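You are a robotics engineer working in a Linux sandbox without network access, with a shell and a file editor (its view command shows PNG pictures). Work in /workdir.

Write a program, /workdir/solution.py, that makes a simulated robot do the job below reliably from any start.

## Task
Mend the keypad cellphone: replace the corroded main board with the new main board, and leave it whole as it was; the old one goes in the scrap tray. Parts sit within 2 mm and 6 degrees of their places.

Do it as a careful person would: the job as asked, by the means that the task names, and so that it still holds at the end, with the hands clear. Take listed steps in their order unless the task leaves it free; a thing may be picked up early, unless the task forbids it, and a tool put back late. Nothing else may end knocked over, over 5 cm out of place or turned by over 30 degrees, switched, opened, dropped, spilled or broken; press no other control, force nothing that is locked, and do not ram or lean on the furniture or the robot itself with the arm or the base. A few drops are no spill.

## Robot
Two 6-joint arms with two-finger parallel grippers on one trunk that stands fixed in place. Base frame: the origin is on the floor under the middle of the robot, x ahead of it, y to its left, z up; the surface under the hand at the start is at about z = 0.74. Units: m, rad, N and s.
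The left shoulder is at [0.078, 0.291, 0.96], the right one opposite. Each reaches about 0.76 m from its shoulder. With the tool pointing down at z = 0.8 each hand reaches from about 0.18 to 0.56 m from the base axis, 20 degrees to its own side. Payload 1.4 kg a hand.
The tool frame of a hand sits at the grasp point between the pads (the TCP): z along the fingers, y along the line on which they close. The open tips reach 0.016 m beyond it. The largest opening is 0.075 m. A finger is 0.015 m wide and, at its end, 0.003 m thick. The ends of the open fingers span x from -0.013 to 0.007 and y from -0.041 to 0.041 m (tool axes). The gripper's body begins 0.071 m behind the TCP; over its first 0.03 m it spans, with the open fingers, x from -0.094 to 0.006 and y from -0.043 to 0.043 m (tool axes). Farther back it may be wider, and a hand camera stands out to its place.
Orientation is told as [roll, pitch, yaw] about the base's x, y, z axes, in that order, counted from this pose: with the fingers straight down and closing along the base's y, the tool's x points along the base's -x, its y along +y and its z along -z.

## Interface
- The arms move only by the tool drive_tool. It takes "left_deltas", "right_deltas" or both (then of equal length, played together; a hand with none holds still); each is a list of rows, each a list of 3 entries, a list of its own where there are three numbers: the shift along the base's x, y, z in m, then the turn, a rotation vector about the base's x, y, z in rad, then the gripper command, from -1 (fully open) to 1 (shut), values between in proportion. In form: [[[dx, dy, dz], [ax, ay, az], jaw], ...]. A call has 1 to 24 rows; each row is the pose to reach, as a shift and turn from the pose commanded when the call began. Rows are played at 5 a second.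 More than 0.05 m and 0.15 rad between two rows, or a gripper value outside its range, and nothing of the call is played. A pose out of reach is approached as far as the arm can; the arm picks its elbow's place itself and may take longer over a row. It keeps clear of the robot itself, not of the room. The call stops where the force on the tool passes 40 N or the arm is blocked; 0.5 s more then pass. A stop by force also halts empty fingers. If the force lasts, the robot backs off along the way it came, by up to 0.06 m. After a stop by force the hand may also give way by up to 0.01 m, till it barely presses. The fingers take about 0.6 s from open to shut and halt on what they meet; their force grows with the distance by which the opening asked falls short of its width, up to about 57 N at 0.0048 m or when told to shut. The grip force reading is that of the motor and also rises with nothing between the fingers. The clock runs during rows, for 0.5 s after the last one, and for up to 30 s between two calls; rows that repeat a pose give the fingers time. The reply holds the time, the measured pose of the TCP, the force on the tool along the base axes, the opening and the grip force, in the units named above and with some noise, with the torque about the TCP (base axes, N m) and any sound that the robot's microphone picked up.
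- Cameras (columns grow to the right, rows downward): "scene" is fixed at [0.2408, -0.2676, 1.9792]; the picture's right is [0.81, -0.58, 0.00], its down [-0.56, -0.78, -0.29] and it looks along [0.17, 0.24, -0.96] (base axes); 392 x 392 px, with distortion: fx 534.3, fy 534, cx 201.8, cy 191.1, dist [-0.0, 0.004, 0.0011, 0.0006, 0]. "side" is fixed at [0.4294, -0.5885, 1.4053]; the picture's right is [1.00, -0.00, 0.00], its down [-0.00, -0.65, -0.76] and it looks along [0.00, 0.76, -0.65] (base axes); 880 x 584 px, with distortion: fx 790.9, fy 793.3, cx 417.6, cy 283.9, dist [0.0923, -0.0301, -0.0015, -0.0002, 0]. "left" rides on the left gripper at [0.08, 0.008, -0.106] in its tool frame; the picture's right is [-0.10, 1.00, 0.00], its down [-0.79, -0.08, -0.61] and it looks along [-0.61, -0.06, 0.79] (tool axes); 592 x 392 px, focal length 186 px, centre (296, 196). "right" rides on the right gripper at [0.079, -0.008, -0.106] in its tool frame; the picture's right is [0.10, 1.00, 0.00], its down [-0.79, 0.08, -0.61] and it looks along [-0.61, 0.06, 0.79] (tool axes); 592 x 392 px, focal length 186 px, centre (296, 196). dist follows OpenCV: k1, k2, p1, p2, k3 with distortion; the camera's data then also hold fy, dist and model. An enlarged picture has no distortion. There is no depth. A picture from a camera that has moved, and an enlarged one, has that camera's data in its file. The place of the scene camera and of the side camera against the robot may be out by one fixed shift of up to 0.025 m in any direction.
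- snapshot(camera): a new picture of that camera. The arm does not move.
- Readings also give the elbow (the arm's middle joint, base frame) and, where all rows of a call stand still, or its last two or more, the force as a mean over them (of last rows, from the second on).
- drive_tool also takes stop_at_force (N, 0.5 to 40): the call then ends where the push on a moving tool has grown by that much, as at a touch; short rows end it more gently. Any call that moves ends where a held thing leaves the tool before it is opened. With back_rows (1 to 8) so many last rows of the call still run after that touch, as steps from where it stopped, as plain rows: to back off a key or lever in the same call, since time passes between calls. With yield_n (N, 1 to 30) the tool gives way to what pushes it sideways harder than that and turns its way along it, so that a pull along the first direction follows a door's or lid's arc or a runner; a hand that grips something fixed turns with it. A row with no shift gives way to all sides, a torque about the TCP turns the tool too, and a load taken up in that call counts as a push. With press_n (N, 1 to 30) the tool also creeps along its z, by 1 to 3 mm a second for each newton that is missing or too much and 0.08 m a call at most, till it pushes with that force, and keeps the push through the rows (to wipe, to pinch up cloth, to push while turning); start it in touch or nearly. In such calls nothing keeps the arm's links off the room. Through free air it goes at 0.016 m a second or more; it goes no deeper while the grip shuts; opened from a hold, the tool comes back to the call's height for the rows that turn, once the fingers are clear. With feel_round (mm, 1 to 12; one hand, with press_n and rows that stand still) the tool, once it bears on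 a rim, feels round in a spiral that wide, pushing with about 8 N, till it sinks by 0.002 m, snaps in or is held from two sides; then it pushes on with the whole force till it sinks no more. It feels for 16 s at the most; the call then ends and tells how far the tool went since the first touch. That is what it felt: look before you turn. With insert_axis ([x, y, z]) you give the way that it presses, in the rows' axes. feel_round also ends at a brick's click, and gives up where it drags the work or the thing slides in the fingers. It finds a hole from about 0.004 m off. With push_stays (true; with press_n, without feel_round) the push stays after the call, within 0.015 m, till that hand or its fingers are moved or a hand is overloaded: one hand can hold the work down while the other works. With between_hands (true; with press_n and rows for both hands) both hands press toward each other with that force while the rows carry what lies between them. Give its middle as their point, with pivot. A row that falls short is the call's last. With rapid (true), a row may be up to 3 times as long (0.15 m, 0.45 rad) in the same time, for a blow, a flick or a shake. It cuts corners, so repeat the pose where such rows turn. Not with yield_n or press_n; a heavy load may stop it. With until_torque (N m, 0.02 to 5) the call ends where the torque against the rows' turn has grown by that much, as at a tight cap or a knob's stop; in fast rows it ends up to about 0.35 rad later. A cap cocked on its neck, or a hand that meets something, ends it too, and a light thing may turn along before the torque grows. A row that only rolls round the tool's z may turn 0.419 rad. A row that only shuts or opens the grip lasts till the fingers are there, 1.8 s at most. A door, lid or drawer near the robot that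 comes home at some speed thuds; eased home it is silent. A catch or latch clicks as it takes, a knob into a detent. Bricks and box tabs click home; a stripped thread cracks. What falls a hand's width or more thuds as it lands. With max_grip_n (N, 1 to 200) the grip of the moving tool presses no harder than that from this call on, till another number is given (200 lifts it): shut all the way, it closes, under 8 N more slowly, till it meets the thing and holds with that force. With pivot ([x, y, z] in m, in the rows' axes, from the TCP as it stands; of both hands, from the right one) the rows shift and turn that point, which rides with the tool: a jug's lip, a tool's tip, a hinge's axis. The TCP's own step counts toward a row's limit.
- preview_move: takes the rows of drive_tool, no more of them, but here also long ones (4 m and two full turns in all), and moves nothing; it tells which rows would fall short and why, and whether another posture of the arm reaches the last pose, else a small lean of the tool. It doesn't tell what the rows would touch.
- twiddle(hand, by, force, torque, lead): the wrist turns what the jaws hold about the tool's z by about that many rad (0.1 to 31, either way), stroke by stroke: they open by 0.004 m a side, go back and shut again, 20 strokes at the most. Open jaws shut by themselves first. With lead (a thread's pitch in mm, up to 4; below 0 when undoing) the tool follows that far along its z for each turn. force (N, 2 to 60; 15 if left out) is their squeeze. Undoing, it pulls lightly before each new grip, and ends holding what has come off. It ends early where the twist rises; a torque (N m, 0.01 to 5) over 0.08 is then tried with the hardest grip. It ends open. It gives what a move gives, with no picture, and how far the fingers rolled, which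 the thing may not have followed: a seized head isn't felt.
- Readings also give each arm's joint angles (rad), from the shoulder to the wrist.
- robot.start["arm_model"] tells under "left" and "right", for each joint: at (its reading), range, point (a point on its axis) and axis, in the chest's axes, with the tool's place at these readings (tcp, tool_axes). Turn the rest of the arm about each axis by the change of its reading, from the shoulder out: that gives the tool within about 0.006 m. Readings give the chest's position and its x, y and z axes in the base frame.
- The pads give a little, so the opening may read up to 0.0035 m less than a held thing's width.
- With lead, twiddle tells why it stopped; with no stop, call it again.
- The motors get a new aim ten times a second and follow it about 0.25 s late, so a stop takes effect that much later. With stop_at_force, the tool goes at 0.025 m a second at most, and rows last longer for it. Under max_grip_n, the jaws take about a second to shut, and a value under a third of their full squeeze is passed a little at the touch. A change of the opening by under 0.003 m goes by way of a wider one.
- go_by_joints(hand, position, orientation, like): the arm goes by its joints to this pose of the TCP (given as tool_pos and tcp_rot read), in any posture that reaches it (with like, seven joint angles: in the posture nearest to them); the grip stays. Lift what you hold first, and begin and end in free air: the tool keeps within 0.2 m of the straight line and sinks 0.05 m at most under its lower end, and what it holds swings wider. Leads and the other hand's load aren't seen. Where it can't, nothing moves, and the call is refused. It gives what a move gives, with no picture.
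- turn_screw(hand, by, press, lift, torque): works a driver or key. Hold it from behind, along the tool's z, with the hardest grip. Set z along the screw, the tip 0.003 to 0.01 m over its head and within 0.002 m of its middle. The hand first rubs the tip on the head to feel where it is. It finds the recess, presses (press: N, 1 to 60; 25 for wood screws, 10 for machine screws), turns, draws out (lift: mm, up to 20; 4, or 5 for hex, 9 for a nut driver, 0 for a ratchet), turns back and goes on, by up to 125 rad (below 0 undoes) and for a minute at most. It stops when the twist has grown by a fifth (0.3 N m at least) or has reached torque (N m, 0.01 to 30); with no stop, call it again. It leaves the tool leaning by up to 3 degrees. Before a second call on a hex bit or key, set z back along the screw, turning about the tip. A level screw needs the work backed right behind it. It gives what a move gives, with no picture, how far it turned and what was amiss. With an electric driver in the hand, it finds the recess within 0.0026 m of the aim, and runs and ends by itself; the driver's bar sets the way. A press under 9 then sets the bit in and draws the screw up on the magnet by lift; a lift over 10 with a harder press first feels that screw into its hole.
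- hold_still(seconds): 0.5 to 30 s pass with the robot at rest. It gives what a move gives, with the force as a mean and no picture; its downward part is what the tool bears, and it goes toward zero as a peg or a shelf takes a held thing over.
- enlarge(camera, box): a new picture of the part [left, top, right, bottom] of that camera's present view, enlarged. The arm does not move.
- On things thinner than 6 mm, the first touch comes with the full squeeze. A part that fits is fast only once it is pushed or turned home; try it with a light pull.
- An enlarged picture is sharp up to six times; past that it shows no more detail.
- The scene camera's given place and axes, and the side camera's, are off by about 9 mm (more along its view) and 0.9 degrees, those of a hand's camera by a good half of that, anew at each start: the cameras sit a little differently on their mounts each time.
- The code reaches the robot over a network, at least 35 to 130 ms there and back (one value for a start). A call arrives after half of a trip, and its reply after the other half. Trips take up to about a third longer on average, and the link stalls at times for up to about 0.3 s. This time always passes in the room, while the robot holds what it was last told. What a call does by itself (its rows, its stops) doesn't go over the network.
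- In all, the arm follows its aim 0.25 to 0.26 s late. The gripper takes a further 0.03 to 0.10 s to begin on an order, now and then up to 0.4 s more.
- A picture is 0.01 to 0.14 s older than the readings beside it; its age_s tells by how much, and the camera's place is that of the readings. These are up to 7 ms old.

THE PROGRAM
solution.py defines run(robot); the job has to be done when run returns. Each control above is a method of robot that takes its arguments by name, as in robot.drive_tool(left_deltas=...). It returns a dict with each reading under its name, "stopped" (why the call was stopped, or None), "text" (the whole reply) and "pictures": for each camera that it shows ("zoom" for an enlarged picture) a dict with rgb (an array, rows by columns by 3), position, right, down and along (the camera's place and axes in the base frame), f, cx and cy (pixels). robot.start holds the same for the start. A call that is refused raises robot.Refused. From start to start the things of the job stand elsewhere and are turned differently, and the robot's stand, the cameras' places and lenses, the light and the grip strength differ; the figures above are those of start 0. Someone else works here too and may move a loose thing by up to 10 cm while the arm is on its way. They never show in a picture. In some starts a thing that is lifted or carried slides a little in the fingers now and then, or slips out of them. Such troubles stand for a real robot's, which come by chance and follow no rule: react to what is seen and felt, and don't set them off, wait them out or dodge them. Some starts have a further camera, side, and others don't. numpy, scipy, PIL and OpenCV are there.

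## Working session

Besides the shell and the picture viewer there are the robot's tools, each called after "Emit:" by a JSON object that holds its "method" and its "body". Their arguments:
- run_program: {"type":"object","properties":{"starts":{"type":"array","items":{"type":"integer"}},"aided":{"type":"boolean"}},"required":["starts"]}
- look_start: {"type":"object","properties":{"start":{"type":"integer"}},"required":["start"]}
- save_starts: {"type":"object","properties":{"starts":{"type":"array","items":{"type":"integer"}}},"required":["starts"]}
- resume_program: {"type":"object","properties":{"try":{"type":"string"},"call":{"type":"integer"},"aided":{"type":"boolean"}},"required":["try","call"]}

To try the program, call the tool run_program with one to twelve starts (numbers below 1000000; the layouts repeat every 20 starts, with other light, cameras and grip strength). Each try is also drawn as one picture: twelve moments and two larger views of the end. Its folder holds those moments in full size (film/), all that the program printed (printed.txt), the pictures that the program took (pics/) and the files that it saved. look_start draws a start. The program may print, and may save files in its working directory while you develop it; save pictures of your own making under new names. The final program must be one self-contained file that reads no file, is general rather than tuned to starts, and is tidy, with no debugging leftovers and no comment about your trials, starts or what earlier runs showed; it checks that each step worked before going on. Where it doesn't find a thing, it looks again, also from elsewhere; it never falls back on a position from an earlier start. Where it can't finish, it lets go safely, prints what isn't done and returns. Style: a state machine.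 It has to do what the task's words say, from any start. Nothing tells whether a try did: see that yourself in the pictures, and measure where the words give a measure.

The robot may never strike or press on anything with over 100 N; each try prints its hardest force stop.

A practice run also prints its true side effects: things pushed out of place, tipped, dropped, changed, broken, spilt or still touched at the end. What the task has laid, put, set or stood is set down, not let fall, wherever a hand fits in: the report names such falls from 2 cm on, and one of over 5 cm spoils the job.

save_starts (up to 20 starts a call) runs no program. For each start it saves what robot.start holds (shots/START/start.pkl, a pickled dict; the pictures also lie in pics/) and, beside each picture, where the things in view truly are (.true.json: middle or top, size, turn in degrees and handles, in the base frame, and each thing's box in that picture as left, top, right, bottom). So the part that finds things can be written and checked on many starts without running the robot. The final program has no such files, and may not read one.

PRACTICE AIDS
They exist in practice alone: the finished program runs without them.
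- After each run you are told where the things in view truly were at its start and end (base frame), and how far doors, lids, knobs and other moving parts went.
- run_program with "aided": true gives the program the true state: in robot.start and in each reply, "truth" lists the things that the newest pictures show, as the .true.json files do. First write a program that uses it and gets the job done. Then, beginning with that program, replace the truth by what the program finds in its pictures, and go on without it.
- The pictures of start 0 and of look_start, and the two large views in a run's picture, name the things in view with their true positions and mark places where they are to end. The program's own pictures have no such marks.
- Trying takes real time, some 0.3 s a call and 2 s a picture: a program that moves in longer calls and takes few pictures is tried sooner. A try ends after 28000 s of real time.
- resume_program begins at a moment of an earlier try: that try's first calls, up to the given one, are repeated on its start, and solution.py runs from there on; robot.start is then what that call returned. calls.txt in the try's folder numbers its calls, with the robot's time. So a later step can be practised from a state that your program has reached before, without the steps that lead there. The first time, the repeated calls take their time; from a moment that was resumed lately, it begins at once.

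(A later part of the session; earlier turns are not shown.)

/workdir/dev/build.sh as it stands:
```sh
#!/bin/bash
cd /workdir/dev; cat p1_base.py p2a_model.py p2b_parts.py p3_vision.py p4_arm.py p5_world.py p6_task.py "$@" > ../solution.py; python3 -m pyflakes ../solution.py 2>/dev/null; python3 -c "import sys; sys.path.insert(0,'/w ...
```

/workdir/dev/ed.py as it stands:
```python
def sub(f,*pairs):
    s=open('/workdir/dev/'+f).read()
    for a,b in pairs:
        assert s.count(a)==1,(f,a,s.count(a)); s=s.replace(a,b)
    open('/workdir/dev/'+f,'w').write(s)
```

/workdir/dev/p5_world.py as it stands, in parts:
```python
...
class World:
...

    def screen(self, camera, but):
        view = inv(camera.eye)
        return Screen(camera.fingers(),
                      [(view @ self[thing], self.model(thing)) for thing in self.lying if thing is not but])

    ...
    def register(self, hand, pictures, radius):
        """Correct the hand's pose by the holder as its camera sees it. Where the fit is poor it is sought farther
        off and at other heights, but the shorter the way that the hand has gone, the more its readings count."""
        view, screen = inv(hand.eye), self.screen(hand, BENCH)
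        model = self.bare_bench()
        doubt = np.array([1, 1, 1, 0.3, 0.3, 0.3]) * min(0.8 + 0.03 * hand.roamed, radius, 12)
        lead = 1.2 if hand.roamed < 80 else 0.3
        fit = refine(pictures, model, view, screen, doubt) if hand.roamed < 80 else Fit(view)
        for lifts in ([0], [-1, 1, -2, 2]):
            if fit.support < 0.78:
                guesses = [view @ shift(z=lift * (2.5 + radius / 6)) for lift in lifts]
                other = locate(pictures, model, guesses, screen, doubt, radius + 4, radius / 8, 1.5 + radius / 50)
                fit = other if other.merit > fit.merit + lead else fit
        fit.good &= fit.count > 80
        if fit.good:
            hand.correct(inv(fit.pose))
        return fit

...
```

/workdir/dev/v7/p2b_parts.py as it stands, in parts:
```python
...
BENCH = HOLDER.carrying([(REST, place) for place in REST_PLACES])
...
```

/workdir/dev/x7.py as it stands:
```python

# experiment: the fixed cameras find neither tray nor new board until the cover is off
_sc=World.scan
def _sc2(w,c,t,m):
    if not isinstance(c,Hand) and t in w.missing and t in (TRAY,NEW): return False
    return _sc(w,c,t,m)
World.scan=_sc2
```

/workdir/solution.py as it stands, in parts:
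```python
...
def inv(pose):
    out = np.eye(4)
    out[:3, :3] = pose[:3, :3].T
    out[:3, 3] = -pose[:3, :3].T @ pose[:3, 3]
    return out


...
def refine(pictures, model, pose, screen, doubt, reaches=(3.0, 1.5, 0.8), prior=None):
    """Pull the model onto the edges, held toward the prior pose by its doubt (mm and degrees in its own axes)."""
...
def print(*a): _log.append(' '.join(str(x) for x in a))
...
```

```bash
cd /workdir/dev; sed -n 330,580p p6_task.py
```

```text
        self.purpose = "scrap" if self.part is OLD else "fit"
        if self.part is OLD and self.world.in_tray(OLD):
            return self.inspect_tray
        hindrance = self.hindrance(self.part, self.places()[0])
        for _ in STACK:
            if hindrance:
                self.part, self.purpose, hindrance = hindrance, "clear", self.hindrance(hindrance, None)
        return self.approach

    def seek(self):
        """Find a thing whose place is unsure. A rider that isn't found may be hidden in the frame, until it is due."""
        part, world = self.part, self.world
        if self.find(part):
            if part is FRAME and not self.hand.parked:
                self.unsure += world.muster(self.hand)
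        elif part not in RIDERS or FRAME in self.checked:
            raise Trouble(f"the {part.name} isn't found")
        return self.decide

    def approach(self):
        """Hover over the part and look at it; this also checks a part that has just been fitted."""
        part, world = self.part, self.world
        checking = self.fitted() and self.plan([world[part]], gripping=False)
        if not checking:
            self.plan_move()
        hand, before = self.hand, world[part]
        hover = shift(z=32) @ levelled(before) @ self.grasp
        self.park_hands(but=hand)
        if not hand.registered:
            self.acquaint(hand)
        if not hand.near(hover, (20, 60, 12)):
            hand.rise(SAFE_HEIGHT)
            hand.go(shift(z=max(0, SAFE_HEIGHT - moved(hover, Hand.TIP)[:, 2].min())) @ hover, (8, 8, 4), 2)
        if not hand.go(hover) and not hand.near(hover, (25, 25, 10)):
            raise Trouble(f"the {hand.name} hand doesn't get over the {part.name}")
        if not self.find(part):
            raise Trouble(f"the {part.name} isn't found")
        if max(map(abs, misfit(part, world[part], before))) > 12 or not hand.near(hover, (25, 25, 10)):
            return self.decide
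        if part is FRAME:
            self.unsure += world.muster(hand)
        if self.fitted() or part is OLD and world.in_tray(OLD):
            self.checked |= {part, *filter(world.riding, RIDERS if part is FRAME else ())}
        if checking or self.unsure or part in self.checked or world.riding(part):
            return self.decide
        return self.drag if self.purpose == "drag" else self.reach

    def drag(self):
        """Put the shut fingers on the part and draw it away from the phone or toward the robot."""
        hand, part, world = self.hand, self.part, self.world
        outward = np.sign(world[part][0, 3])
        way = 28 * np.array([(outward, 0), (0, -1), (outward, -0.7)][self.drags % 3])
        self.drags += 1
        hand.set_jaw(2)
        above = levelled(world[part]) @ self.grasp
        point = moved(world[part], [*HANDLING[part].handle[:2], part.size[2] + 5])
        above[:3, 3] += point - moved(above, Hand.TIP).mean(axis=0)
        hand.go(above, (2, 3, 2), 4, 6.0)
        hand.touch_down(20)
        hand.push(3)
        hand.drive(np.r_[hand.bench[:3, :2] @ way, 0, 0, 0], 4.0)
        hand.rise(hand.tip_height + 32)
        hand.set_jaw(75)
        world[part] = shift(*0.8 * way) @ world[part]
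        self.unsure.append(part)
        return self.decide

    def reach(self):
        """Lower the open fingers round the part's handle, in stages."""
        hand, part, world = self.hand, self.part, self.world
        hand.set_jaw(self.width + self.slack)
        start = world[part]
        for height, within in ((part.size[2] + 3, (1.5, 2.5, 1.2)), (3.5, (1.5, 2, 1.2)), (0, (1.5, 1.0, 1.2))):
            grasp = shift(z=height - self.deeper[part]) @ self.grasp
            for _ in range(5):
                hand.go(world[part] @ grasp, within, 4, 6.0)
                if not world.look(hand, part).plausible:
                    raise Trouble(f"the {part.name} is lost from sight")
                if world.riding(part):
                    hand.rise(SAFE_HEIGHT)
                    return self.decide
                if tilt(inv(start) @ world[part]) > 6 or misfit(part, world[part], start)[0] > 12:
                    world[part] = start
                    raise Trouble(f"the {part.name} has moved under the fingers")
                if hand.near(world[part] @ grasp, np.array(within) * 1.5):
                    break
            else:
                raise Trouble(f"the fingers don't get round the {part.name}")
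        return self.grip

    def grip(self):
        hand, part, world = self.hand, self.part, self.world
        if part in (OLD, NEW):
            hand.push(2)
        else:
            hand.unload()
        hand.set_jaw(0, max_grip_n=30)
        if abs(hand.opening - self.width) > 2.5:
            self.deeper[part] += 1.5 * np.sign(self.width - hand.opening)
            raise Trouble(f"the fingers closed to {hand.opening:.0f} mm on the {part.name}")
        world.look(hand, part)
        if part in LATCHING and moved(inv(world[part]) @ hand.pose, Hand.TIP)[:, 2].min() < 0.5:
            self.deeper[part] -= 1
            raise Trouble(f"the fingers are too deep on the {part.name}")
        world.take(hand, part)
        self.clicked.discard(part)
        self.fallen.discard(part)
        self.tries = 0
        return self.carry

    def carry(self):
        """Take the part over its place; the height is checked again just before it comes over the phone."""
        world, part = self.world, self.part
        if not self.hoist():
            raise Trouble(f"the {part.name} doesn't come up")
        side = world[part][0, 3]
        if self.purpose == "fit" and abs(side) > 90:
            self.over(shift(np.sign(side) * 68) @ self.place)
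            self.watch_held()
            self.hoist()
            self.check_below()
        for _ in range(3):
            self.over(self.place)
            self.watch_held()
            if self.purpose != "scrap":
                return self.fit if self.purpose == "fit" else self.set_down
            spot = inv(world[TRAY]) @ self.place
            if not any(world.scan(camera, TRAY, world[TRAY][:2, 3]) for camera in [self.hand] + world.overseers):
                break
            self.place = world[TRAY] @ spot
            if norm((self.place - world[part])[:2, 3]) < 20:
                return self.set_down
        self.unsure.append(TRAY)
        raise Trouble("the scrap tray isn't under the hand")

    def set_down(self):
        if not self.lower(self.place):
            self.check_hold()
            raise Trouble(f"the {self.part.name} meets no ground")
        return self.release

    def fit(self):
        """Lower the part by sight until it meets the part below."""
        hand, part, world = self.hand, self.part, self.world
        guide, play = HANDLING[part].guide, HANDLING[part].play
        hand.sounds, reached = "", np.inf
        self.tries += 1
        for _ in range(20):
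            beside, lowest, _ = misfit(part, world[part], self.place)
            if lowest < reached - 0.5:
                hand.lag, reached = np.zeros(6), lowest
            if lowest < guide + (2.5 if hand.lag[2] < -3 else 0.5):
                return self.settle
            if hand.lag[2] < -12:
                self.doubt_below(f"the {part.name} meets something above its seat")
            sink = np.clip(0.4 * (lowest - guide), 1.8, 4) if beside < play + 1.5 or lowest > guide + 6 else 0
            height = world[part][2, 3] - self.place[2, 3]
            hand.step(shift(z=height - sink / 0.7) @ self.place @ inv(world.grip), 0.7)
            self.watch_held()
        raise Trouble(f"the {part.name} doesn't get over its seat")

    def settle(self):
        """Ease the part into its seat. One that doesn't go in is lifted off again, or gripped anew if it can lie."""
        part = self.part
        self.hand.lag = np.zeros(6)
        try:
            beside, seated = self.ease_in()
        finally:
            self.hand.bear()
        if seated:
            return self.press
        if part not in LATCHING and beside < 4.5:
            return self.release
        if self.tries < 4:
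            return self.carry
        self.doubt_below(f"the {part.name} doesn't go into its seat")

    def press(self):
        hand, part = self.hand, self.part
        for depth in (16, 28) if part in LATCHING else (8,):
            hand.press(depth)
            if "snap" in hand.sounds or "click" in hand.sounds:
                self.clicked.add(part)
                break
        else:
            self.deeper[part] -= 0.7 * (part in LATCHING)
        hand.bear()
        self.world[part] = self.place
        return self.release

    def release(self):
        hand = self.hand
        self.world.leave()
        hand.sounds = ""
        hand.set_jaw(self.width + 12)
        hand.rise(hand.tip_height + 28)
        if "pop" in hand.sounds:
            self.clicked.discard(self.part)
        if self.part is FRAME:
            self.unsure += self.world.missing
        return self.decide

    def inspect_tray(self):
        """See that the corroded board lies in the tray."""
        world, hand = self.world, self.hand
        self.park_hands()
        verdict = world.scrapped(world.overseers)
        if not verdict and self.overlook(hand, world[TRAY][:2, 3] - (0, 30)):
            verdict = world.scrapped([hand])
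        if not verdict:
            self.unsure.append(OLD)
            raise Trouble("the corroded board isn't seen in the tray")
        self.checked.add(OLD)
        return self.decide

    def recover(self):
        """After a setback: put down what is held, get clear, and go on from what is where."""
        if self.setbacks > self.SETBACKS:
            return self.give_up
        if self.hand is None:
            return self.begin
        self.put_aside()
        if self.hand.angles[Arm.ELBOW] < Arm.STRAIGHT + 0.05:
            self.hand.park()
        self.unsure = list(self.world.missing) + self.unsure
        return self.decide

    def finish(self):
        """Take the hands away, and look once more into the tray."""
        self.park_hands()
        if self.world.scrapped(self.world.overseers) is False:
            self.checked.discard(OLD)
            return self.inspect_tray
        print("The phone has its new main board and is closed; the corroded board is in the scrap tray.")
        return None

    def give_up(self):
        print("Not in place:", ", ".join(part.name for part in (OLD, *STACK) if part not in self.checked))
        if self.hand:
            self.put_aside()
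            self.park_hands()


def run(robot):
    Repair(robot).run()
```

```bash
cd /workdir/dev; cat > e11.py <<'EOF'
from ed import sub
sub('p5_world.py',
('''    def screen(self, camera, but):
        view = inv(camera.eye)
        return''','''    def screen(self, camera, but, view=None):
        view = inv(camera.eye) if view is None else view
        return'''),
('''                fit = other if other.merit > fit.merit + lead else fit
        fit.good &= fit.count > 80
''','''                fit = other if other.merit > fit.merit + lead else fit
        if radius > 20:
            fit = refine(pictures, model, fit.pose, self.screen(hand, BENCH, fit.pose), doubt, (1.5, 0.8), view)
        fit.good &= fit.count > 80
'''))
EOF
python3 e11.py; ./build.sh dbg.py x7.py; python3 -c "import ast;ast.parse(open('../solution.py').read())"; cat build.sh; cat sm.py; cat lg.sh; cat p2b_parts.py
```

```text
#!/bin/bash
cd /workdir/dev; cat p1_base.py p2a_model.py p2b_parts.py p3_vision.py p4_arm.py p5_world.py p6_task.py "$@" > ../solution.py; python3 -m pyflakes ../solution.py 2>/dev/null; python3 -c "import sys; sys.path.insert(0,'/workdir'); import solution"
# one-line-per-state summary of runs
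import sys,glob,re
for a in sys.argv[1:]:
  for d in sorted(glob.glob(f'/workdir/runs/{a}*')):
    try: L=open(d+'/log.txt').read().splitlines()
    except FileNotFoundError: print(d,'no log'); continue
    out=[];cur=None
    for l in L:
        if l.startswith('#'):
            w=l.split(); out.append([w[2][:3]+(':'+w[3][:3] if len(w)>3 and w[2] in('APPROACH',) else '')+(w[0] if w[2] in ('APPROACH','FIT') else ''),0,''])
        elif ' look ' in l: out[-1][1]+=1; out[-1][2]+='?'*('NOT SEEN' in l)
        elif ' scan ' in l: out[-1][2]+='s' if 'True' in l else 'S'
        elif ' bear ' in l: pass
        elif 'plan' in l: w=l.split(); out[-1][2]+=f'({w[1][0]}{w[3]}/{w[5]})'
        elif ' > ' in l:
            m=re.search(r"heard: ([a-z ,]*)",l); out[-1][2]+=f"<{m.group(1)}>" if m else ''
            if 'stopped' in l or not m: out[-1][2]+='<'+l.split('[',1)[1][:90]+'>'
        elif 'calibrate' in l: out[-1][2]+='c'+l.split()[-1]+('' if 'True' in l else '!')
        elif not l.startswith(' '): out[-1][2]+=' {'+l[:90]+'}'
    print(d.split('/')[-1],' '.join(f'{a}{"." +str(b) if b>1 else ""}{c}' for a,b,c in out)); print()
#!/bin/bash
# lg.sh RUNPREFIX [from-pattern] [n]  : compact log
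f=$(ls -d /workdir/runs/$1* | head -1)/log.txt
awk -v p="${2:-BEGIN}" '$0~p{f=1} f' $f | sed 's/  */ /g; s/look //; s/\[ /[/g' | cut -c1-170 | head -${3:-400}


PINS = ((17.5, 53.0), (-17.5, 53.0), (0.0, -55.0))
REST_PLACES = np.array([(x, y, 0.0) for x in (-110, 135) for y in (35, -35)])


def holder_model():
    """The holder with the front shell in it, and the mat that it stands on."""
    model = Model("phone holder", (100, 170, 24), 4.0)
    model.solid(rectangle(100.2, 170.4, corner=7.5), 0, 8.6, DARK, foot=DARK)
    bracket = np.array([[-27.9, 50.6], [-27.9, 64], [27.9, 64], [27.9, 50.6],
                        [31.6, 50.6], [31.6, 73.8], [-31.6, 73.8], [-31.6, 50.6]])
    for end in (1, -1):
        model.patch(end * bracket, 20.7, LIGHT, step=3)
        model.hide(rectangle(63.2, 9.8, y=end * 68.9), 0, 20.7)
    model.hide(rectangle(54, 126), 0, 24)
    model.path(np.array([[330, -100], [330, 115], [-330, 115], [-330, -100]]), 0, ORANGE, step=12)
    return model


def rest_model():
    model = Model("rest", (27, 7.5, 8), 4.0)
    model.solid(rectangle(27, 7.5), 0, 8, DARK, foot=DARK)
    return model


def shell_model():
    """What shows of the front shell while it is empty."""
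    model = Model("front shell", (54, 126, 24), 3.0)
    model.patch(rectangle(38, 45, y=24.5), 24.1, LIGHT)
    model.patch(rectangle(40, 48, y=-26), 24.1, LIGHT)
    return model


def cover_model():
    model = Model("back cover", (54, 126, 15), 3.0)
    model.solid(rectangle(54, 126, corner=6.7), 0, 15, ORANGE, 0.5, ORANGE)
    for groove in -44.5 + 5.5 * np.arange(4):
        model.path(np.array([[17, groove + 0.9], [-17, groove + 0.9]]), 15, -ORANGE, step=7)
        model.path(np.array([[-17, groove - 0.9], [17, groove - 0.9]]), 15, -ORANGE, step=7)
    model.patch(rectangle(18.2, 15.2, y=30.1), 15, -ORANGE, step=2)
    return model


def frame_model():
    model = Model("inner frame", (47, 119, 11), 3.0)
    model.solid(rectangle(47, 119), 0, 2.7, LIGHT, 0.3)
    for side in (1, -1):
        model.hide(rectangle(9.5, 24, side * 18.75, 18), 0, 8.7)
    for x, y in PINS:
        model.patch(oval(5.1, 5.1, x, y, 8), 2.7, DARK)
    for contact in (-4, 0, 4):
        model.patch(rectangle(2.2, 4.8, contact, -1.4), 2.7, ORANGE, step=1.2)
    return model


def battery_model():
    model = Model("battery", (34, 50, 7), 3.0)
    model.solid(rectangle(34, 50, corner=1.5), 0, 7.1, LIGHT, 0.5)
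    model.patch(rectangle(31, 9.4, y=18.9), 7.1, DARK, step=2)
    model.patch(rectangle(31, 4.7, y=-21.5), 7.1, RED, step=2)
    return model


def speaker_model():
    model = Model("loudspeaker", (22, 16, 8), 1.2)
    model.solid(rectangle(21.85, 15.9, corner=2), 0, 8, DARK, 0.85)
    model.patch(oval(16.85, 12.1, sides=52), 8.1, LIGHT)
    return model


def board_model(name, colour, clean):
    model = Model(name, (45, 117, 8), 3.0)
    model.solid(rectangle(45, 117), 0, 1.3, colour, 0.1, colour)
    for x, y in PINS:
        model.patch(oval(5.1, 5.1, x, y, 8), 1.3, -colour)
    if clean:
        for side in (1, -1):
            model.patch(rectangle(15.2, 21.7, side * 8.9, -18.8), 1.3, LIGHT)
        model.patch(rectangle(18, 9, y=-40), 1.3, -colour)
    model.patch(rectangle(26.2, 20.2, y=18), 8, LIGHT, step=2 if clean else 4)
    model.hide(rectangle(26, 20, y=18), 0, 8)
    return model


def tray_model():
    model = Model("scrap tray", (100, 165, 25), 4.0)
    model.patch(rectangle(100, 165, corner=8), 25, RED, Model.TOP, 1.0)
    model.patch(rectangle(100, 165, corner=8), 0, RED, Model.FOOT, 1.0)
    for side in (1, -1):
        model.hide(rectangle(3, 165, x=side * 48.5), 0, 25)
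        model.hide(rectangle(100, 3, y=side * 81), 0, 25)
    return model


def finger_model(opening):
    """The outline of the fingertips as the hand's camera sees it, in the tool's frame."""
    model = Model("fingers", (20, 20, 20), 1.0)
    for side in (1, -1):
        def at(x, y, z):
            return x, side * (opening / 2 + y), z
        model.edge(at(4.7, 0, 16), at(-4.7, 0, 14.9), -side * Y, DARK)
        model.edge(at(-4.7, 0, 14.9), at(-16, 0, 1.6), -side * Y, DARK, step=1.5)
        model.edge(at(4.7, 0.3, 16), at(4.7, 2.4, 16), Z, DARK, step=0.3)
        model.edge(at(5, 3.1, 15), at(5.3, 7.7, -10), side * Y, DARK, step=1.5)
        model.edge(at(5.3, 9, -14), at(5.3, 15.8, -30), side * Y, DARK, step=1.5)
    return model


HOLDER, REST, SHELL, TRAY = holder_model(), rest_model(), shell_model(), tray_model()
BENCH = HOLDER.carrying([(REST, place) for place in REST_PLACES])
COVER, FRAME, BATTERY, SPEAKER = cover_model(), frame_model(), battery_model(), speaker_model()
OLD, NEW = board_model("corroded main board", GREEN, False), board_model("new main board", BLUE, True)
```

Emit:
{"method": "run_program", "body": {"starts": [111,142,91], "aided": true}}

```text
start 111: the program ran to its end; ended at 366 s after 347 calls; force stops 0; side effects: none; picture: runs/036_start111/film.png
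truly, at the start (base frame, m): new main board middle [0.563, 0.091, 0.76], turned -45.0 degrees; front shell middle [0.467, 0.186, 0.771], turned -45.0 degrees; orange back cover middle [0.467, 0.186, 0.78], turned -45.0 degrees; scrap top [0.637, 0.028, 0.752], turned -53.0 degrees; phone holder middle [0.467, 0.186, 0.758], turned -45.0 degrees; repair board middle [0.453, 0.172, 0.748], turned -45.0 degrees; repair leaflet middle [0.628, 0.364, 0.873], turned -48.0 degrees; scrap tray middle [0.637, 0.028, 0.76], turned -53.0 degrees
truly, at the end (base frame, m): new main board middle [0.468, 0.186, 0.776], turned -45.0 degrees; keypad phone battery middle [0.451, 0.17, 0.779], turned -45.0 degrees; loudspeaker middle [0.499, 0.218, 0.78], turned -45.0 degrees; front shell middle [0.467, 0.186, 0.771], turned -45.0 degrees; inner frame middle [0.467, 0.186, 0.778], turned -45.0 degrees; orange back cover middle [0.467, 0.186, 0.78], turned -45.0 degrees; corroded main board middle [0.633, 0.025, 0.756], turned -53.0 degrees; scrap top [0.637, 0.028, 0.752], turned -53.0 degrees; phone holder middle [0.467, 0.186, 0.758], turned -45.0 degrees; repair board middle [0.453, 0.172, 0.748], turned -45.0 degrees; repair leaflet middle [0.628, 0.364, 0.873], turned -48.0 degrees
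reach: the back cover is lost from sight
The phone has its new main board and is closed; the corroded

start 142: the program ran to its end; ended at 425 s after 371 calls; force stops 0; side effects: none; picture: runs/036_start142/film.png
truly, at the start (base frame, m): new main board middle [0.598, 0.055, 0.76], turned -45.0 degrees; front shell middle [0.503, 0.151, 0.771], turned -45.0 degrees; orange back cover middle [0.503, 0.151, 0.78], turned -45.0 degrees; scrap top [0.683, -0.03, 0.752], turned -45.0 degrees; phone holder middle [0.503, 0.151, 0.758], turned -45.0 degrees; repair board middle [0.489, 0.136, 0.748], turned -45.0 degrees; repair leaflet middle [0.674, 0.319, 0.873], turned -48.0 degrees; scrap tray middle [0.683, -0.03, 0.76], turned -45.0 degrees
truly, at the end (base frame, m): new main board middle [0.503, 0.15, 0.776], turned -45.0 degrees; keypad phone battery middle [0.487, 0.134, 0.779], turned -45.0 degrees; loudspeaker middle [0.535, 0.182, 0.78], turned -45.0 degrees; front shell middle [0.503, 0.15, 0.771], turned -45.0 degrees; inner frame middle [0.503, 0.15, 0.778], turned -45.0 degrees; orange back cover middle [0.503, 0.15, 0.78], turned -45.0 degrees; corroded main board middle [0.677, -0.032, 0.756], turned -59.0 degrees; scrap top [0.683, -0.03, 0.752], turned -45.0 degrees; phone holder middle [0.503, 0.15, 0.758], turned -45.0 degrees; repair board middle [0.489, 0.136, 0.748], turned -45.0 degrees
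truly, parts that move: return box right front ear turns from 90 (shut) to 0 (open) degrees: -0 at the start, -0 to -0 on the way, -0 at the end; return box right side turns from 90 (shut) to 0 (open) degrees: 0 at the start, 0 to 0 on the way, 0 at the end
The phone has its new main board and is closed; the corroded

start 91: the program ran to its end; ended at 364 s after 327 calls; force stops 0; side effects: none; picture: runs/036_start91/film.png
truly, at the start (base frame, m): new main board middle [0.563, 0.091, 0.76], turned -45.0 degrees; front shell middle [0.467, 0.186, 0.771], turned -45.0 degrees; orange back cover middle [0.467, 0.186, 0.78], turned -45.0 degrees; scrap top [0.637, 0.028, 0.752], turned -53.0 degrees; phone holder middle [0.467, 0.186, 0.758], turned -45.0 degrees; repair board middle [0.453, 0.172, 0.748], turned -45.0 degrees; repair leaflet middle [0.628, 0.364, 0.873], turned -48.0 degrees; scrap tray middle [0.637, 0.028, 0.76], turned -53.0 degrees
truly, at the end (base frame, m): new main board middle [0.467, 0.187, 0.776], turned -45.0 degrees; keypad phone battery middle [0.451, 0.17, 0.779], turned -45.0 degrees; loudspeaker middle [0.499, 0.218, 0.78], turned -44.0 degrees; front shell middle [0.467, 0.186, 0.771], turned -45.0 degrees; inner frame middle [0.467, 0.186, 0.778], turned -44.0 degrees; orange back cover middle [0.467, 0.186, 0.78], turned -45.0 degrees; corroded main board middle [0.632, 0.025, 0.756], turned -53.0 degrees; scrap top [0.637, 0.028, 0.752], turned -53.0 degrees; phone holder middle [0.467, 0.186, 0.758], turned -45.0 degrees; repair board middle [0.453, 0.172, 0.748], turned -45.0 degrees; repair leaflet middle [0.628, 0.364, 0.873], turned -48.0 degrees
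The phone has its new main board and is closed; the corroded
```

```bash
cd /workdir/dev; python3 sm.py 036_start111; grep -n -B22 -A14 "lost from sight" ../runs/036_start111/log.txt | sed 's/  */ /g; s/look //; s/\[ /[/g' | cut -c1-170; grep -h "bench" ../runs/036*/log.txt | sed 's/  */ /g'
```

```text
036_start111 BEG SEEc0.84/91s SEEs APP:cov#20(l90/0)c0.86/98 REA.3 GRI CAR.2<pop> SET REL APP:fra#61(l90/0) REA.3 GRI CAR.2<pop> SET REL APP:old#100(r90/51) REA.3 GRI CAR.2s SET REL INSss APP:new#146(l90/42) REA.7 GRI CAR.3 FIT#190.6 SET PRE REL APP:new#210(l90/0) APP:fra#214(l90/0) REA.3 GRI CAR.3 FIT#248.3 SET.4 PRE<snap> REL APP:fra#267(l90/0) APP:cov#271(l90/0) REA? {reach: the back cover is lost from sight} REC APP:cov#282(l90/0)?s APP:cov#288(l90/0) REA.4 GRI CAR.3 FIT#319.4 SET.4 PRE<snap> REL APP:cov#340(l90/0) FINss {The phone has its new main board and is closed; the corroded board is in the scrap tray.}

114- bear [-0. 0.2 -1.8] [0. 0. 0.]
115- #256 frame b0.84/205 p0.91/283 [0.1 -0.7 6.8 0. 0.1 0.2] tool [-0.4 16.2 3.8] lag -5 Fz 0.4 
116- bear [-0. 0.8 -2. ] [-3. -13. -23.]
117- #258 frame b0.84/207 p0.93/290 [0.1 -0.6 6.7 0.2 0.1 0.2] tool [-0.3 16.2 3.7] lag -5 Fz 1.8 
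118- bear [-0. 1.4 -2.2] [-22. -27. -45.]
119- #260 frame b0.82/191 p0.93/288 [-0.3 1.5 3.5 0.6 -0.3 0.1] tool [-0.4 16.2 3.7] lag -3 Fz 1.7 
120- bear [0.1 -0.3 -1.9] [0. 0. 0.]
121- #262 frame b0.88/192 p0.94/292 [-0.5 0.9 1.2 0.6 -0.3 0.1] tool [-0.4 16.2 3.7] lag -3 Fz 0.5 
122- bear 0 0
123-#263 t=286 PRESS frame fit
124- #264 > left ['heard: snap'] F [3.9, -0.1, 0.6]
125- bear 0 0
126-#265 t=290 RELEASE frame fit
127-#267 t=292 APPROACH frame fit
128- plan left yaw 90 pitch 0 room [0.39] 12 -0.0
129- #270 frame b0.83/245 p0.91/298 [-0.3 0.5 0.1 0.2 0.3 0.1] tool [1.4 15.3 37.1] lag -2 Fz 1.1 
130- #271 muster [] ['0.98/126', '0.91/85'] 
131-#271 t=294 APPROACH cover fit
132- plan left yaw 90 pitch 0 room [0.93, 0.44] 12 0.0
133- #275 cover b0.73/170 p1.00/190 [-189.3 7.1 0.1 0.2 0.3 0.1] tool [-0.6 0.2 39.7] lag -2 Fz 1.7 
134-#275 t=298 REACH cover fit
135- #279 cover b0.75/138 p0.01/2 [-189.3 7.1 0.1 0.2 0.3 0.1] tool [0.3 1.7 24.5] lag -2 Fz 0.1 NOT SEEN
136:reach: the back cover is lost from sight
137-#279 t=302 RECOVER cover fit
138-#282 t=307 APPROACH cover fit
139- plan left yaw 90 pitch 0 room [0.94, 0.45] 12 0.0
140- #286 cover b0.75/161 p0.00/0 [-189.3 7.1 0.1 0.2 0.3 0.1] tool [-0.5 0.1 37.6] lag -2 Fz 1.3 NOT SEEN
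141- #288 scan left cover True 0.92/124 [-234. 49.7 -0.7 0.5 0.1 -0.1]
142-#288 t=308 APPROACH cover fit
143- plan left yaw 90 pitch 0 room [0.97, 0.45] 12 0.0
144- #292 cover b0.00/0 p0.98/186 [-232.6 48.8 0.4 0.3 0.1 0.1] tool [-1.1 2. 36.4] lag -3 Fz 2.5 
145-#292 t=316 REACH cover fit
146- #295 cover b0.00/0 p1.00/190 [-231.4 48.5 0.3 0.4 0.1 -0. ] tool [-2.2 1.3 24. ] lag -3 Fz 0.5 
147- #297 cover b0.00/0 p1.00/190 [-231.1 48.6 0.3 0.4 0.2 0.1] tool [-0.8 -0.2 23.3] lag -3 Fz -2.3 
148- #299 cover b0.00/0 p1.00/190 [-232. 48.4 0.4 0.3 0. -0.1] tool [0.5 0.4 9.1] lag -3 Fz 1.4 
149- #302 cover b0.00/0 p1.00/190 [-231.8 48.2 0.2 0.3 -0.1 -0.2] tool [-0. -0.5 4.6] lag -2 Fz 1.0 
150-#302 t=323 GRIP cover fit
 bench [459. 194.8 745. 0. 0. -44.6] offset [ -3.3 -6.5 -11.5] lean [-2.7 -0.7 -1.5] 0.72/164
 bench [459. 194.8 745. 0. 0. -44.6] offset [-10.6 2.2 -2.9] lean [ 1.8 -1.3 4.9] 0.93/217
 bench [474.1 147.5 745. 0. 0. -43.9] offset [-15.1 -21.3 -5.6] lean [ 0.4 -2.9 5. ] 0.74/167
 bench [474.1 147.5 745. 0. 0. -43.9] offset [-19.2 -20.6 -3.6] lean [-0.3 1.1 1.5] 0.91/206
 bench [477.1 192.7 745. 0. 0. -45.1] offset [ 10.2 5.6 -12.3] lean [-2.7 -0.5 -1.6] 0.74/175
 bench [477.1 192.7 745. 0. 0. -45.1] offset [ 3.4 13.6 -2.7] lean [ 1.8 -0.9 5.1] 0.96/226
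```

```bash
cd /workdir/dev; ./build.sh; cp -r v7 /tmp/v7bak 2>/dev/null; mkdir -p v8; cp p1_base.py p2a_model.py p2b_parts.py p3_vision.py p4_arm.py p5_world.py p6_task.py v8/; python3 - <<'EOF'
import ast,re,collections
src=open('/workdir/solution.py').read()
t=ast.parse(src)
print('lines',len(src.splitlines()),'max len',max(len(l) for l in src.splitlines()))
loads=collections.Counter()
for n in ast.walk(t):
    if isinstance(n,ast.Name) and isinstance(n.ctx,ast.Load): loads[n.id]+=1
    if isinstance(n,ast.Attribute) and isinstance(n.ctx,ast.Load): loads[n.attr]+=1
for n in ast.walk(t):
    if isinstance(n,(ast.FunctionDef,ast.ClassDef)) and not loads[n.name] and not n.name.startswith('__'): print('unused def',n.name)
    if isinstance(n,ast.Attribute) and isinstance(n.ctx,ast.Store) and not loads[n.attr]: print('unused attr',n.attr,n.lineno)
for n in t.body:
    if isinstance(n,ast.Assign):
        for m in ast.walk(n):
            if isinstance(m,ast.Name) and isinstance(m.ctx,ast.Store) and not loads[m.id]: print('unused const',m.id)
for f in ast.walk(t):
    if isinstance(f,ast.FunctionDef):
        st={m.id for m in ast.walk(f) if isinstance(m,ast.Name) and isinstance(m.ctx,ast.Store)}|{a.arg for a in f.args.args}
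        ld={m.id for m in ast.walk(f) if isinstance(m,ast.Name) and isinstance(m.ctx,ast.Load)}
        u=st-ld-{'_','self'}
        if u: print('unused local',f.name,u)
print([l for l in src.splitlines() if '#' in l])
print([l.strip() for l in src.splitlines() if 'print(' in l or 'open(' in l or 'truth' in l])
EOF
```

```text
lines 1614 max len 119
['# ---------------------------------------------------------------- poses', '# ---------------------------------------------------------------- edge models', '# ---------------------------------------------------------------- vision', '# ---------------------------------------------------------------- arms', '# ---------------------------------------------------------------- what is where', "# seat: the part's pose in the phone, or in the frame for a rider; guide: the height over the seat at which it meets", '# the part below; play: how far off it still goes in; lift: the height at which it is carried; handle: where the', '# fingertips go; widths: the width of the grip for each yaw of the hand.', '# ---------------------------------------------------------------- the job', '# The later spots in the tray are for an arm near the end of its reach; on the last, the near end touches down first.', '    # planning', '    # looking', '    # moving', '    # states']
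['print(f"{state.__name__}: {trouble}")', 'print("The phone has its new main board and is closed; the corroded board is in the scrap tray.")', 'print("Not in place:", ", ".join(part.name for part in (OLD, *STACK) if part not in self.checked))']
```

Emit:
{"method": "run_program", "body": {"starts": [200,201,202,203,204,205,206,207,208,209], "aided": false}}

```text
start 200: the program ran to its end; ended at 316 s after 314 calls; force stops 0; side effects: none; picture: runs/037_start200/film.png
truly, at the start (base frame, m): new main board middle [0.528, -0.015, 0.76], turned -45.0 degrees; front shell middle [0.432, 0.08, 0.771], turned -45.0 degrees; orange back cover middle [0.432, 0.08, 0.78], turned -45.0 degrees; scrap top [0.571, -0.101, 0.752], turned 133.0 degrees; phone holder middle [0.432, 0.08, 0.758], turned -45.0 degrees; repair board middle [0.418, 0.066, 0.748], turned -45.0 degrees; repair leaflet middle [0.599, 0.252, 0.873], turned -45.0 degrees; scrap tray middle [0.571, -0.101, 0.76], turned 133.0 degrees
truly, at the end (base frame, m): new main board middle [0.432, 0.081, 0.776], turned -45.0 degrees; keypad phone battery middle [0.415, 0.064, 0.779], turned -45.0 degrees; loudspeaker middle [0.464, 0.112, 0.78], turned -45.0 degrees; front shell middle [0.432, 0.08, 0.771], turned -45.0 degrees; inner frame middle [0.432, 0.08, 0.778], turned -45.0 degrees; orange back cover middle [0.432, 0.08, 0.78], turned -45.0 degrees; corroded main board middle [0.566, -0.105, 0.756], turned -47.0 degrees; scrap top [0.571, -0.101, 0.752], turned 133.0 degrees; phone holder middle [0.432, 0.08, 0.758], turned -45.0 degrees; repair board middle [0.418, 0.066, 0.748], turned -45.0 degrees; repair leaflet middle [0.599, 0.252, 0.873], turned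 -45.0 degrees
The phone has its new main board and is closed; the corroded board is in the scrap tray.

start 201: the program ran to its end; ended at 322 s after 313 calls; force stops 0; side effects: none; picture: runs/037_start201/film.png
truly, at the start (base frame, m): new main board middle [0.528, -0.016, 0.76], turned -45.0 degrees; front shell middle [0.432, 0.08, 0.771], turned -45.0 degrees; orange back cover middle [0.432, 0.08, 0.78], turned -45.0 degrees; scrap top [0.612, -0.1, 0.752], turned -45.0 degrees; phone holder middle [0.432, 0.08, 0.758], turned -45.0 degrees; repair board middle [0.418, 0.066, 0.748], turned -45.0 degrees; repair leaflet middle [0.607, 0.247, 0.873], turned -49.0 degrees; scrap tray middle [0.612, -0.1, 0.76], turned -45.0 degrees
truly, at the end (base frame, m): new main board middle [0.432, 0.08, 0.776], turned -45.0 degrees; keypad phone battery middle [0.416, 0.064, 0.779], turned -45.0 degrees; loudspeaker middle [0.464, 0.112, 0.78], turned -45.0 degrees; front shell middle [0.432, 0.08, 0.771], turned -45.0 degrees; inner frame middle [0.432, 0.08, 0.778], turned -45.0 degrees; orange back cover middle [0.432, 0.08, 0.78], turned -45.0 degrees; corroded main board middle [0.608, -0.103, 0.756], turned -45.0 degrees; scrap top [0.612, -0.1, 0.752], turned -45.0 degrees; phone holder middle [0.432, 0.08, 0.758], turned -45.0 degrees; repair board middle [0.418, 0.066, 0.748], turned -45.0 degrees; repair leaflet middle [0.607, 0.247, 0.873], turned -49.0 degrees
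The phone has its new main board and is closed; the corroded board is in the scrap tray.

start 202: the program ran to its end; ended at 393 s after 355 calls; force stops 0; side effects: none; picture: runs/037_start202/film.png
truly, at the start (base frame, m): new main board middle [0.598, 0.055, 0.76], turned -45.0 degrees; front shell middle [0.503, 0.151, 0.771], turned -45.0 degrees; orange back cover middle [0.503, 0.151, 0.78], turned -45.0 degrees; scrap top [0.683, -0.03, 0.752], turned -45.0 degrees; phone holder middle [0.503, 0.151, 0.758], turned -45.0 degrees; repair board middle [0.489, 0.136, 0.748], turned -45.0 degrees
truly, at the end (base frame, m): new main board middle [0.502, 0.15, 0.776], turned -45.0 degrees; keypad phone battery middle [0.486, 0.134, 0.779], turned -45.0 degrees; loudspeaker middle [0.534, 0.182, 0.78], turned -45.0 degrees; front shell middle [0.503, 0.15, 0.771], turned -45.0 degrees; inner frame middle [0.503, 0.15, 0.778], turned -45.0 degrees; orange back cover middle [0.503, 0.15, 0.78], turned -45.0 degrees; corroded main board middle [0.681, -0.03, 0.756], turned -59.0 degrees; scrap top [0.683, -0.03, 0.752], turned -45.0 degrees; phone holder middle [0.503, 0.15, 0.758], turned -45.0 degrees; repair board middle [0.489, 0.136, 0.748], turned -45.0 degrees
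The phone has its new main board and is closed; the corroded board is in the scrap tray.

start 203: the program ran to its end; ended at 329 s after 311 calls; force stops 0; side effects: none; picture: runs/037_start203/film.png
truly, at the start (base frame, m): new main board middle [0.528, -0.015, 0.76], turned -45.0 degrees; front shell middle [0.432, 0.08, 0.771], turned -45.0 degrees; orange back cover middle [0.432, 0.08, 0.78], turned -45.0 degrees; scrap top [0.612, -0.1, 0.752], turned -45.0 degrees; phone holder middle [0.432, 0.08, 0.758], turned -45.0 degrees; repair board middle [0.418, 0.066, 0.748], turned -45.0 degrees; repair leaflet middle [0.598, 0.246, 0.873], turned -45.0 degrees; scrap tray middle [0.612, -0.1, 0.76], turned -45.0 degrees
truly, at the end (base frame, m): new main board middle [0.432, 0.08, 0.776], turned -45.0 degrees; keypad phone battery middle [0.416, 0.064, 0.779], turned -45.0 degrees; loudspeaker middle [0.464, 0.112, 0.78], turned -45.0 degrees; front shell middle [0.432, 0.08, 0.771], turned -45.0 degrees; inner frame middle [0.432, 0.08, 0.778], turned -45.0 degrees; orange back cover middle [0.432, 0.08, 0.78], turned -45.0 degrees; corroded main board middle [0.61, -0.101, 0.756], turned -45.0 degrees; scrap top [0.612, -0.1, 0.752], turned -45.0 degrees; phone holder middle [0.432, 0.08, 0.758], turned -45.0 degrees; repair board middle [0.418, 0.066, 0.748], turned -45.0 degrees; repair leaflet middle [0.598, 0.246, 0.873], turned -45.0 degrees
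The phone has its new main board and is closed; the corroded board is in the scrap tray.

start 204: the program ran to its end; ended at 319 s after 298 calls; force stops 0; side effects: none; picture: runs/037_start204/film.png
truly, at the start (base frame, m): new main board middle [0.457, 0.055, 0.76], turned -45.0 degrees; front shell middle [0.361, 0.151, 0.771], turned -45.0 degrees; orange back cover middle [0.361, 0.151, 0.78], turned -45.0 degrees; scrap top [0.542, -0.029, 0.752], turned -45.0 degrees; phone holder middle [0.361, 0.151, 0.758], turned -45.0 degrees; repair board middle [0.347, 0.137, 0.748], turned -45.0 degrees; repair leaflet middle [0.539, 0.315, 0.873], turned -48.0 degrees; scrap tray middle [0.542, -0.029, 0.76], turned -45.0 degrees
truly, at the end (base frame, m): new main board middle [0.361, 0.151, 0.776], turned -45.0 degrees; keypad phone battery middle [0.345, 0.134, 0.779], turned -45.0 degrees; loudspeaker middle [0.393, 0.183, 0.78], turned -45.0 degrees; front shell middle [0.361, 0.151, 0.771], turned -45.0 degrees; inner frame middle [0.361, 0.151, 0.778], turned -45.0 degrees; orange back cover middle [0.361, 0.151, 0.78], turned -45.0 degrees; corroded main board middle [0.538, -0.033, 0.756], turned -45.0 degrees; scrap top [0.542, -0.029, 0.752], turned -45.0 degrees; phone holder middle [0.361, 0.151, 0.758], turned -45.0 degrees; repair board middle [0.347, 0.137, 0.748], turned -45.0 degrees; repair leaflet middle [0.539, 0.315, 0.873], turned -48.0 degrees
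The phone has its new main board and is closed; the corroded board is in the scrap tray.

start 205: the program ran to its end; ended at 335 s after 312 calls; force stops 0; side effects: none; picture: runs/037_start205/film.png
truly, at the start (base frame, m): new main board middle [0.457, 0.055, 0.76], turned -45.0 degrees; front shell middle [0.361, 0.151, 0.771], turned -45.0 degrees; orange back cover middle [0.361, 0.151, 0.78], turned -45.0 degrees; scrap top [0.542, -0.029, 0.752], turned -45.0 degrees; phone holder middle [0.361, 0.151, 0.758], turned -45.0 degrees; repair board middle [0.347, 0.137, 0.748], turned -45.0 degrees; repair leaflet middle [0.512, 0.332, 0.873], turned -45.0 degrees; scrap tray middle [0.542, -0.029, 0.76], turned -45.0 degrees
truly, at the end (base frame, m): new main board middle [0.361, 0.151, 0.776], turned -45.0 degrees; keypad phone battery middle [0.345, 0.134, 0.779], turned -45.0 degrees; loudspeaker middle [0.393, 0.183, 0.78], turned -45.0 degrees; front shell middle [0.361, 0.151, 0.771], turned -45.0 degrees; inner frame middle [0.361, 0.151, 0.778], turned -45.0 degrees; orange back cover middle [0.361, 0.151, 0.78], turned -46.0 degrees; corroded main board middle [0.539, -0.035, 0.756], turned -45.0 degrees; scrap top [0.542, -0.029, 0.752], turned -45.0 degrees; repair leaflet middle [0.512, 0.332, 0.873], turned -45.0 degrees; phone holder middle [0.361, 0.151, 0.758], turned -45.0 degrees; repair board middle [0.347, 0.137, 0.748], turned -45.0 degrees
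The phone has its new main board and is closed; the corroded board is in the scrap tray.

start 206: the program ran to its end; ended at 361 s after 306 calls; force stops 0; side effects: none; picture: runs/037_start206/film.png
truly, at the start (base frame, m): new main board middle [0.598, -0.015, 0.76], turned -45.0 degrees; front shell middle [0.503, 0.08, 0.771], turned -45.0 degrees; orange back cover middle [0.503, 0.08, 0.78], turned -45.0 degrees; scrap top [0.683, -0.1, 0.752], turned -45.0 degrees; phone holder middle [0.503, 0.08, 0.758], turned -45.0 degrees; repair board middle [0.489, 0.066, 0.748], turned -45.0 degrees; repair leaflet middle [0.657, 0.256, 0.873], turned -47.0 degrees; scrap tray middle [0.683, -0.1, 0.76], turned -45.0 degrees
truly, at the end (base frame, m): new main board middle [0.503, 0.081, 0.776], turned -45.0 degrees; keypad phone battery middle [0.487, 0.064, 0.779], turned -45.0 degrees; loudspeaker middle [0.535, 0.112, 0.78], turned -45.0 degrees; front shell middle [0.503, 0.08, 0.771], turned -45.0 degrees; inner frame middle [0.503, 0.08, 0.778], turned -45.0 degrees; orange back cover middle [0.503, 0.08, 0.78], turned -45.0 degrees; corroded main board middle [0.676, -0.105, 0.756], turned -59.0 degrees; scrap top [0.683, -0.1, 0.752], turned -45.0 degrees; phone holder middle [0.503, 0.08, 0.758], turned -45.0 degrees; repair board middle [0.489, 0.066, 0.748], turned -45.0 degrees
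The phone has its new main board and is closed; the corroded board is in the scrap tray.

start 207: the program ran to its end; ended at 310 s after 333 calls; force stops 0; side effects: none; picture: runs/037_start207/film.png
truly, at the start (base frame, m): new main board middle [0.528, -0.016, 0.76], turned -45.0 degrees; front shell middle [0.432, 0.08, 0.771], turned -45.0 degrees; orange back cover middle [0.432, 0.08, 0.78], turned -45.0 degrees; scrap top [0.612, -0.1, 0.752], turned -45.0 degrees; phone holder middle [0.432, 0.08, 0.758], turned -45.0 degrees; repair board middle [0.418, 0.066, 0.748], turned -45.0 degrees; repair leaflet middle [0.608, 0.246, 0.873], turned -45.0 degrees; scrap tray middle [0.612, -0.1, 0.76], turned -45.0 degrees
truly, at the end (base frame, m): new main board middle [0.432, 0.08, 0.776], turned -45.0 degrees; keypad phone battery middle [0.416, 0.064, 0.779], turned -45.0 degrees; loudspeaker middle [0.464, 0.112, 0.78], turned -45.0 degrees; front shell middle [0.432, 0.08, 0.771], turned -45.0 degrees; inner frame middle [0.432, 0.08, 0.778], turned -46.0 degrees; orange back cover middle [0.432, 0.08, 0.78], turned -45.0 degrees; corroded main board middle [0.608, -0.103, 0.756], turned -45.0 degrees; scrap top [0.612, -0.1, 0.752], turned -45.0 degrees; phone holder middle [0.432, 0.08, 0.758], turned -45.0 degrees; repair board middle [0.418, 0.066, 0.748], turned -45.0 degrees; repair leaflet middle [0.608, 0.246, 0.873], turned -45.0 degrees
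The phone has its new main board and is closed; the corroded board is in the scrap tray.

start 208: the program ran to its end; ended at 324 s after 330 calls; force stops 0; side effects: none; picture: runs/037_start208/film.png
truly, at the start (base frame, m): new main board middle [0.528, -0.016, 0.76], turned -45.0 degrees; front shell middle [0.432, 0.08, 0.771], turned -45.0 degrees; orange back cover middle [0.432, 0.08, 0.78], turned -45.0 degrees; scrap top [0.612, -0.1, 0.752], turned -45.0 degrees; phone holder middle [0.432, 0.08, 0.758], turned -45.0 degrees; repair board middle [0.418, 0.066, 0.748], turned -45.0 degrees; repair leaflet middle [0.593, 0.258, 0.873], turned -45.0 degrees; scrap tray middle [0.612, -0.1, 0.76], turned -45.0 degrees
truly, at the end (base frame, m): new main board middle [0.432, 0.081, 0.776], turned -45.0 degrees; keypad phone battery middle [0.416, 0.064, 0.779], turned -45.0 degrees; loudspeaker middle [0.464, 0.112, 0.78], turned -45.0 degrees; front shell middle [0.432, 0.08, 0.771], turned -45.0 degrees; inner frame middle [0.432, 0.08, 0.778], turned -45.0 degrees; orange back cover middle [0.432, 0.08, 0.78], turned -44.0 degrees; corroded main board middle [0.606, -0.105, 0.756], turned -45.0 degrees; scrap top [0.612, -0.1, 0.752], turned -45.0 degrees; phone holder middle [0.432, 0.08, 0.758], turned -45.0 degrees; repair leaflet middle [0.593, 0.258, 0.873], turned -45.0 degrees; repair board middle [0.418, 0.066, 0.748], turned -45.0 degrees
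The phone has its new main board and is closed; the corroded board is in the scrap tray.

start 209: the program ran to its end; ended at 326 s after 318 calls; force stops 0; side effects: none; picture: runs/037_start209/film.png
truly, at the start (base frame, m): new main board middle [0.528, -0.015, 0.76], turned -45.0 degrees; front shell middle [0.432, 0.08, 0.771], turned -45.0 degrees; orange back cover middle [0.432, 0.08, 0.78], turned -45.0 degrees; scrap top [0.612, -0.1, 0.752], turned -45.0 degrees; phone holder middle [0.432, 0.08, 0.758], turned -45.0 degrees; repair board middle [0.418, 0.066, 0.748], turned -45.0 degrees; repair leaflet middle [0.592, 0.245, 0.873], turned -44.0 degrees; scrap tray middle [0.612, -0.1, 0.76], turned -45.0 degrees
truly, at the end (base frame, m): new main board middle [0.432, 0.08, 0.776], turned -45.0 degrees; keypad phone battery middle [0.416, 0.064, 0.779], turned -45.0 degrees; loudspeaker middle [0.464, 0.112, 0.78], turned -45.0 degrees; front shell middle [0.432, 0.08, 0.771], turned -45.0 degrees; inner frame middle [0.432, 0.08, 0.778], turned -45.0 degrees; orange back cover middle [0.432, 0.08, 0.78], turned -45.0 degrees; corroded main board middle [0.612, -0.1, 0.756], turned -45.0 degrees; scrap top [0.612, -0.1, 0.752], turned -45.0 degrees; phone holder middle [0.432, 0.08, 0.758], turned -45.0 degrees; repair leaflet middle [0.592, 0.245, 0.873], turned -44.0 degrees; repair board middle [0.418, 0.066, 0.748], turned -45.0 degrees
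The phone has its new main board and is closed; the corroded board is in the scrap tray.
```

View /workdir/runs/037_start202/film.png

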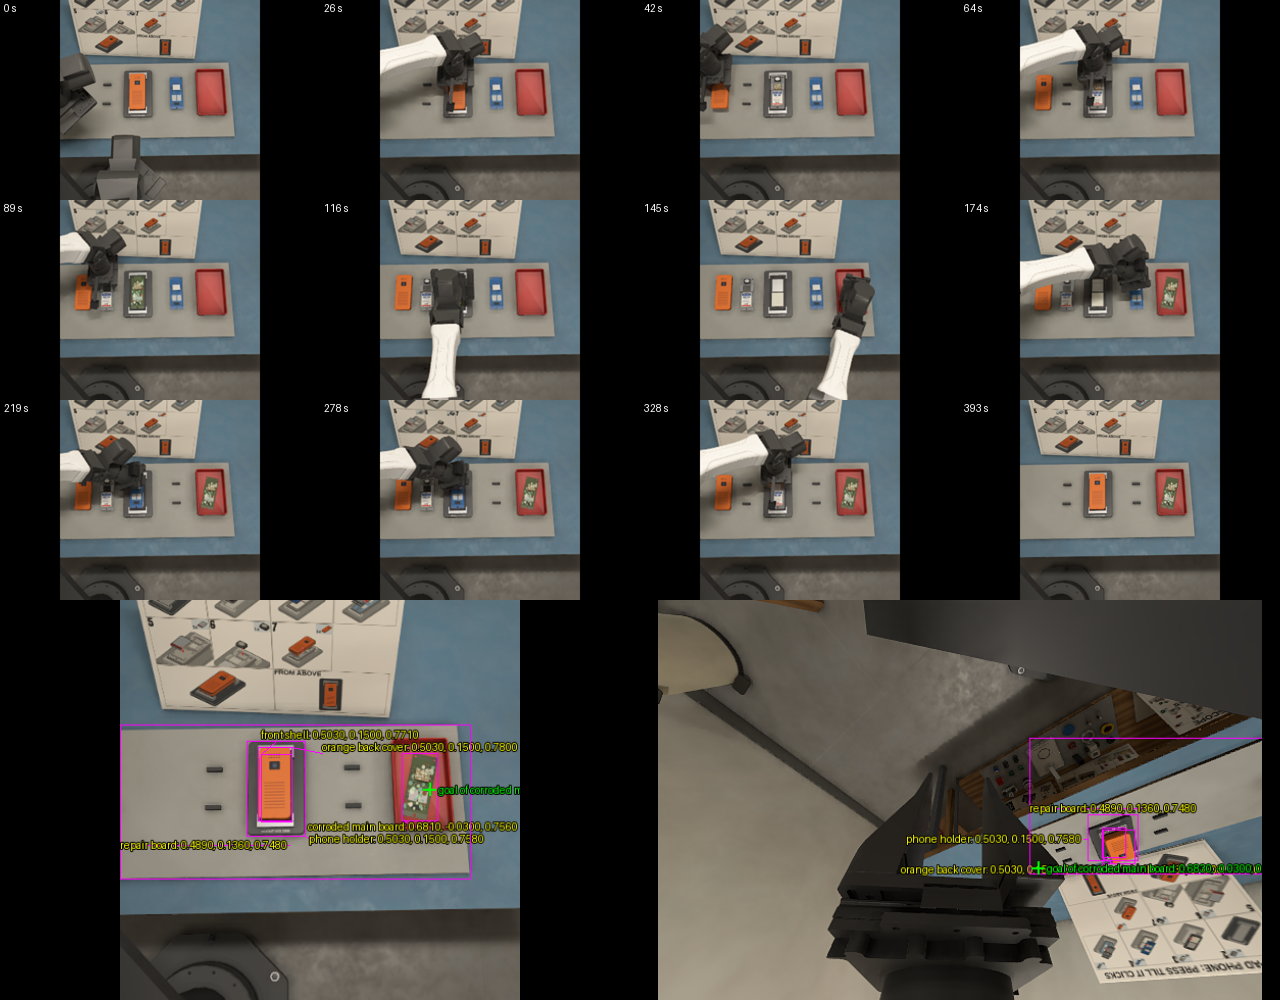

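```bash
md5sum /workdir/solution.py; cat /workdir/runs/037_start*/printed.txt | sort | uniq -c; ls /workdir/runs/037_start202 /workdir/runs/037_start202/film
```

```text
daa322f1cee7a63e1344c3bed741b0c1  /workdir/solution.py
     10 The phone has its new main board and is closed; the corroded board is in the scrap tray.
/workdir/runs/037_start202:
calls.txt
film
film.png
pics
printed.txt
solution.py

/workdir/runs/037_start202/film:
00_0s.png
01_26s.png
02_42s.png
03_64s.png
04_89s.png
05_116s.png
06_145s.png
07_174s.png
08_219s.png
09_278s.png
10_328s.png
11_393s.png
```

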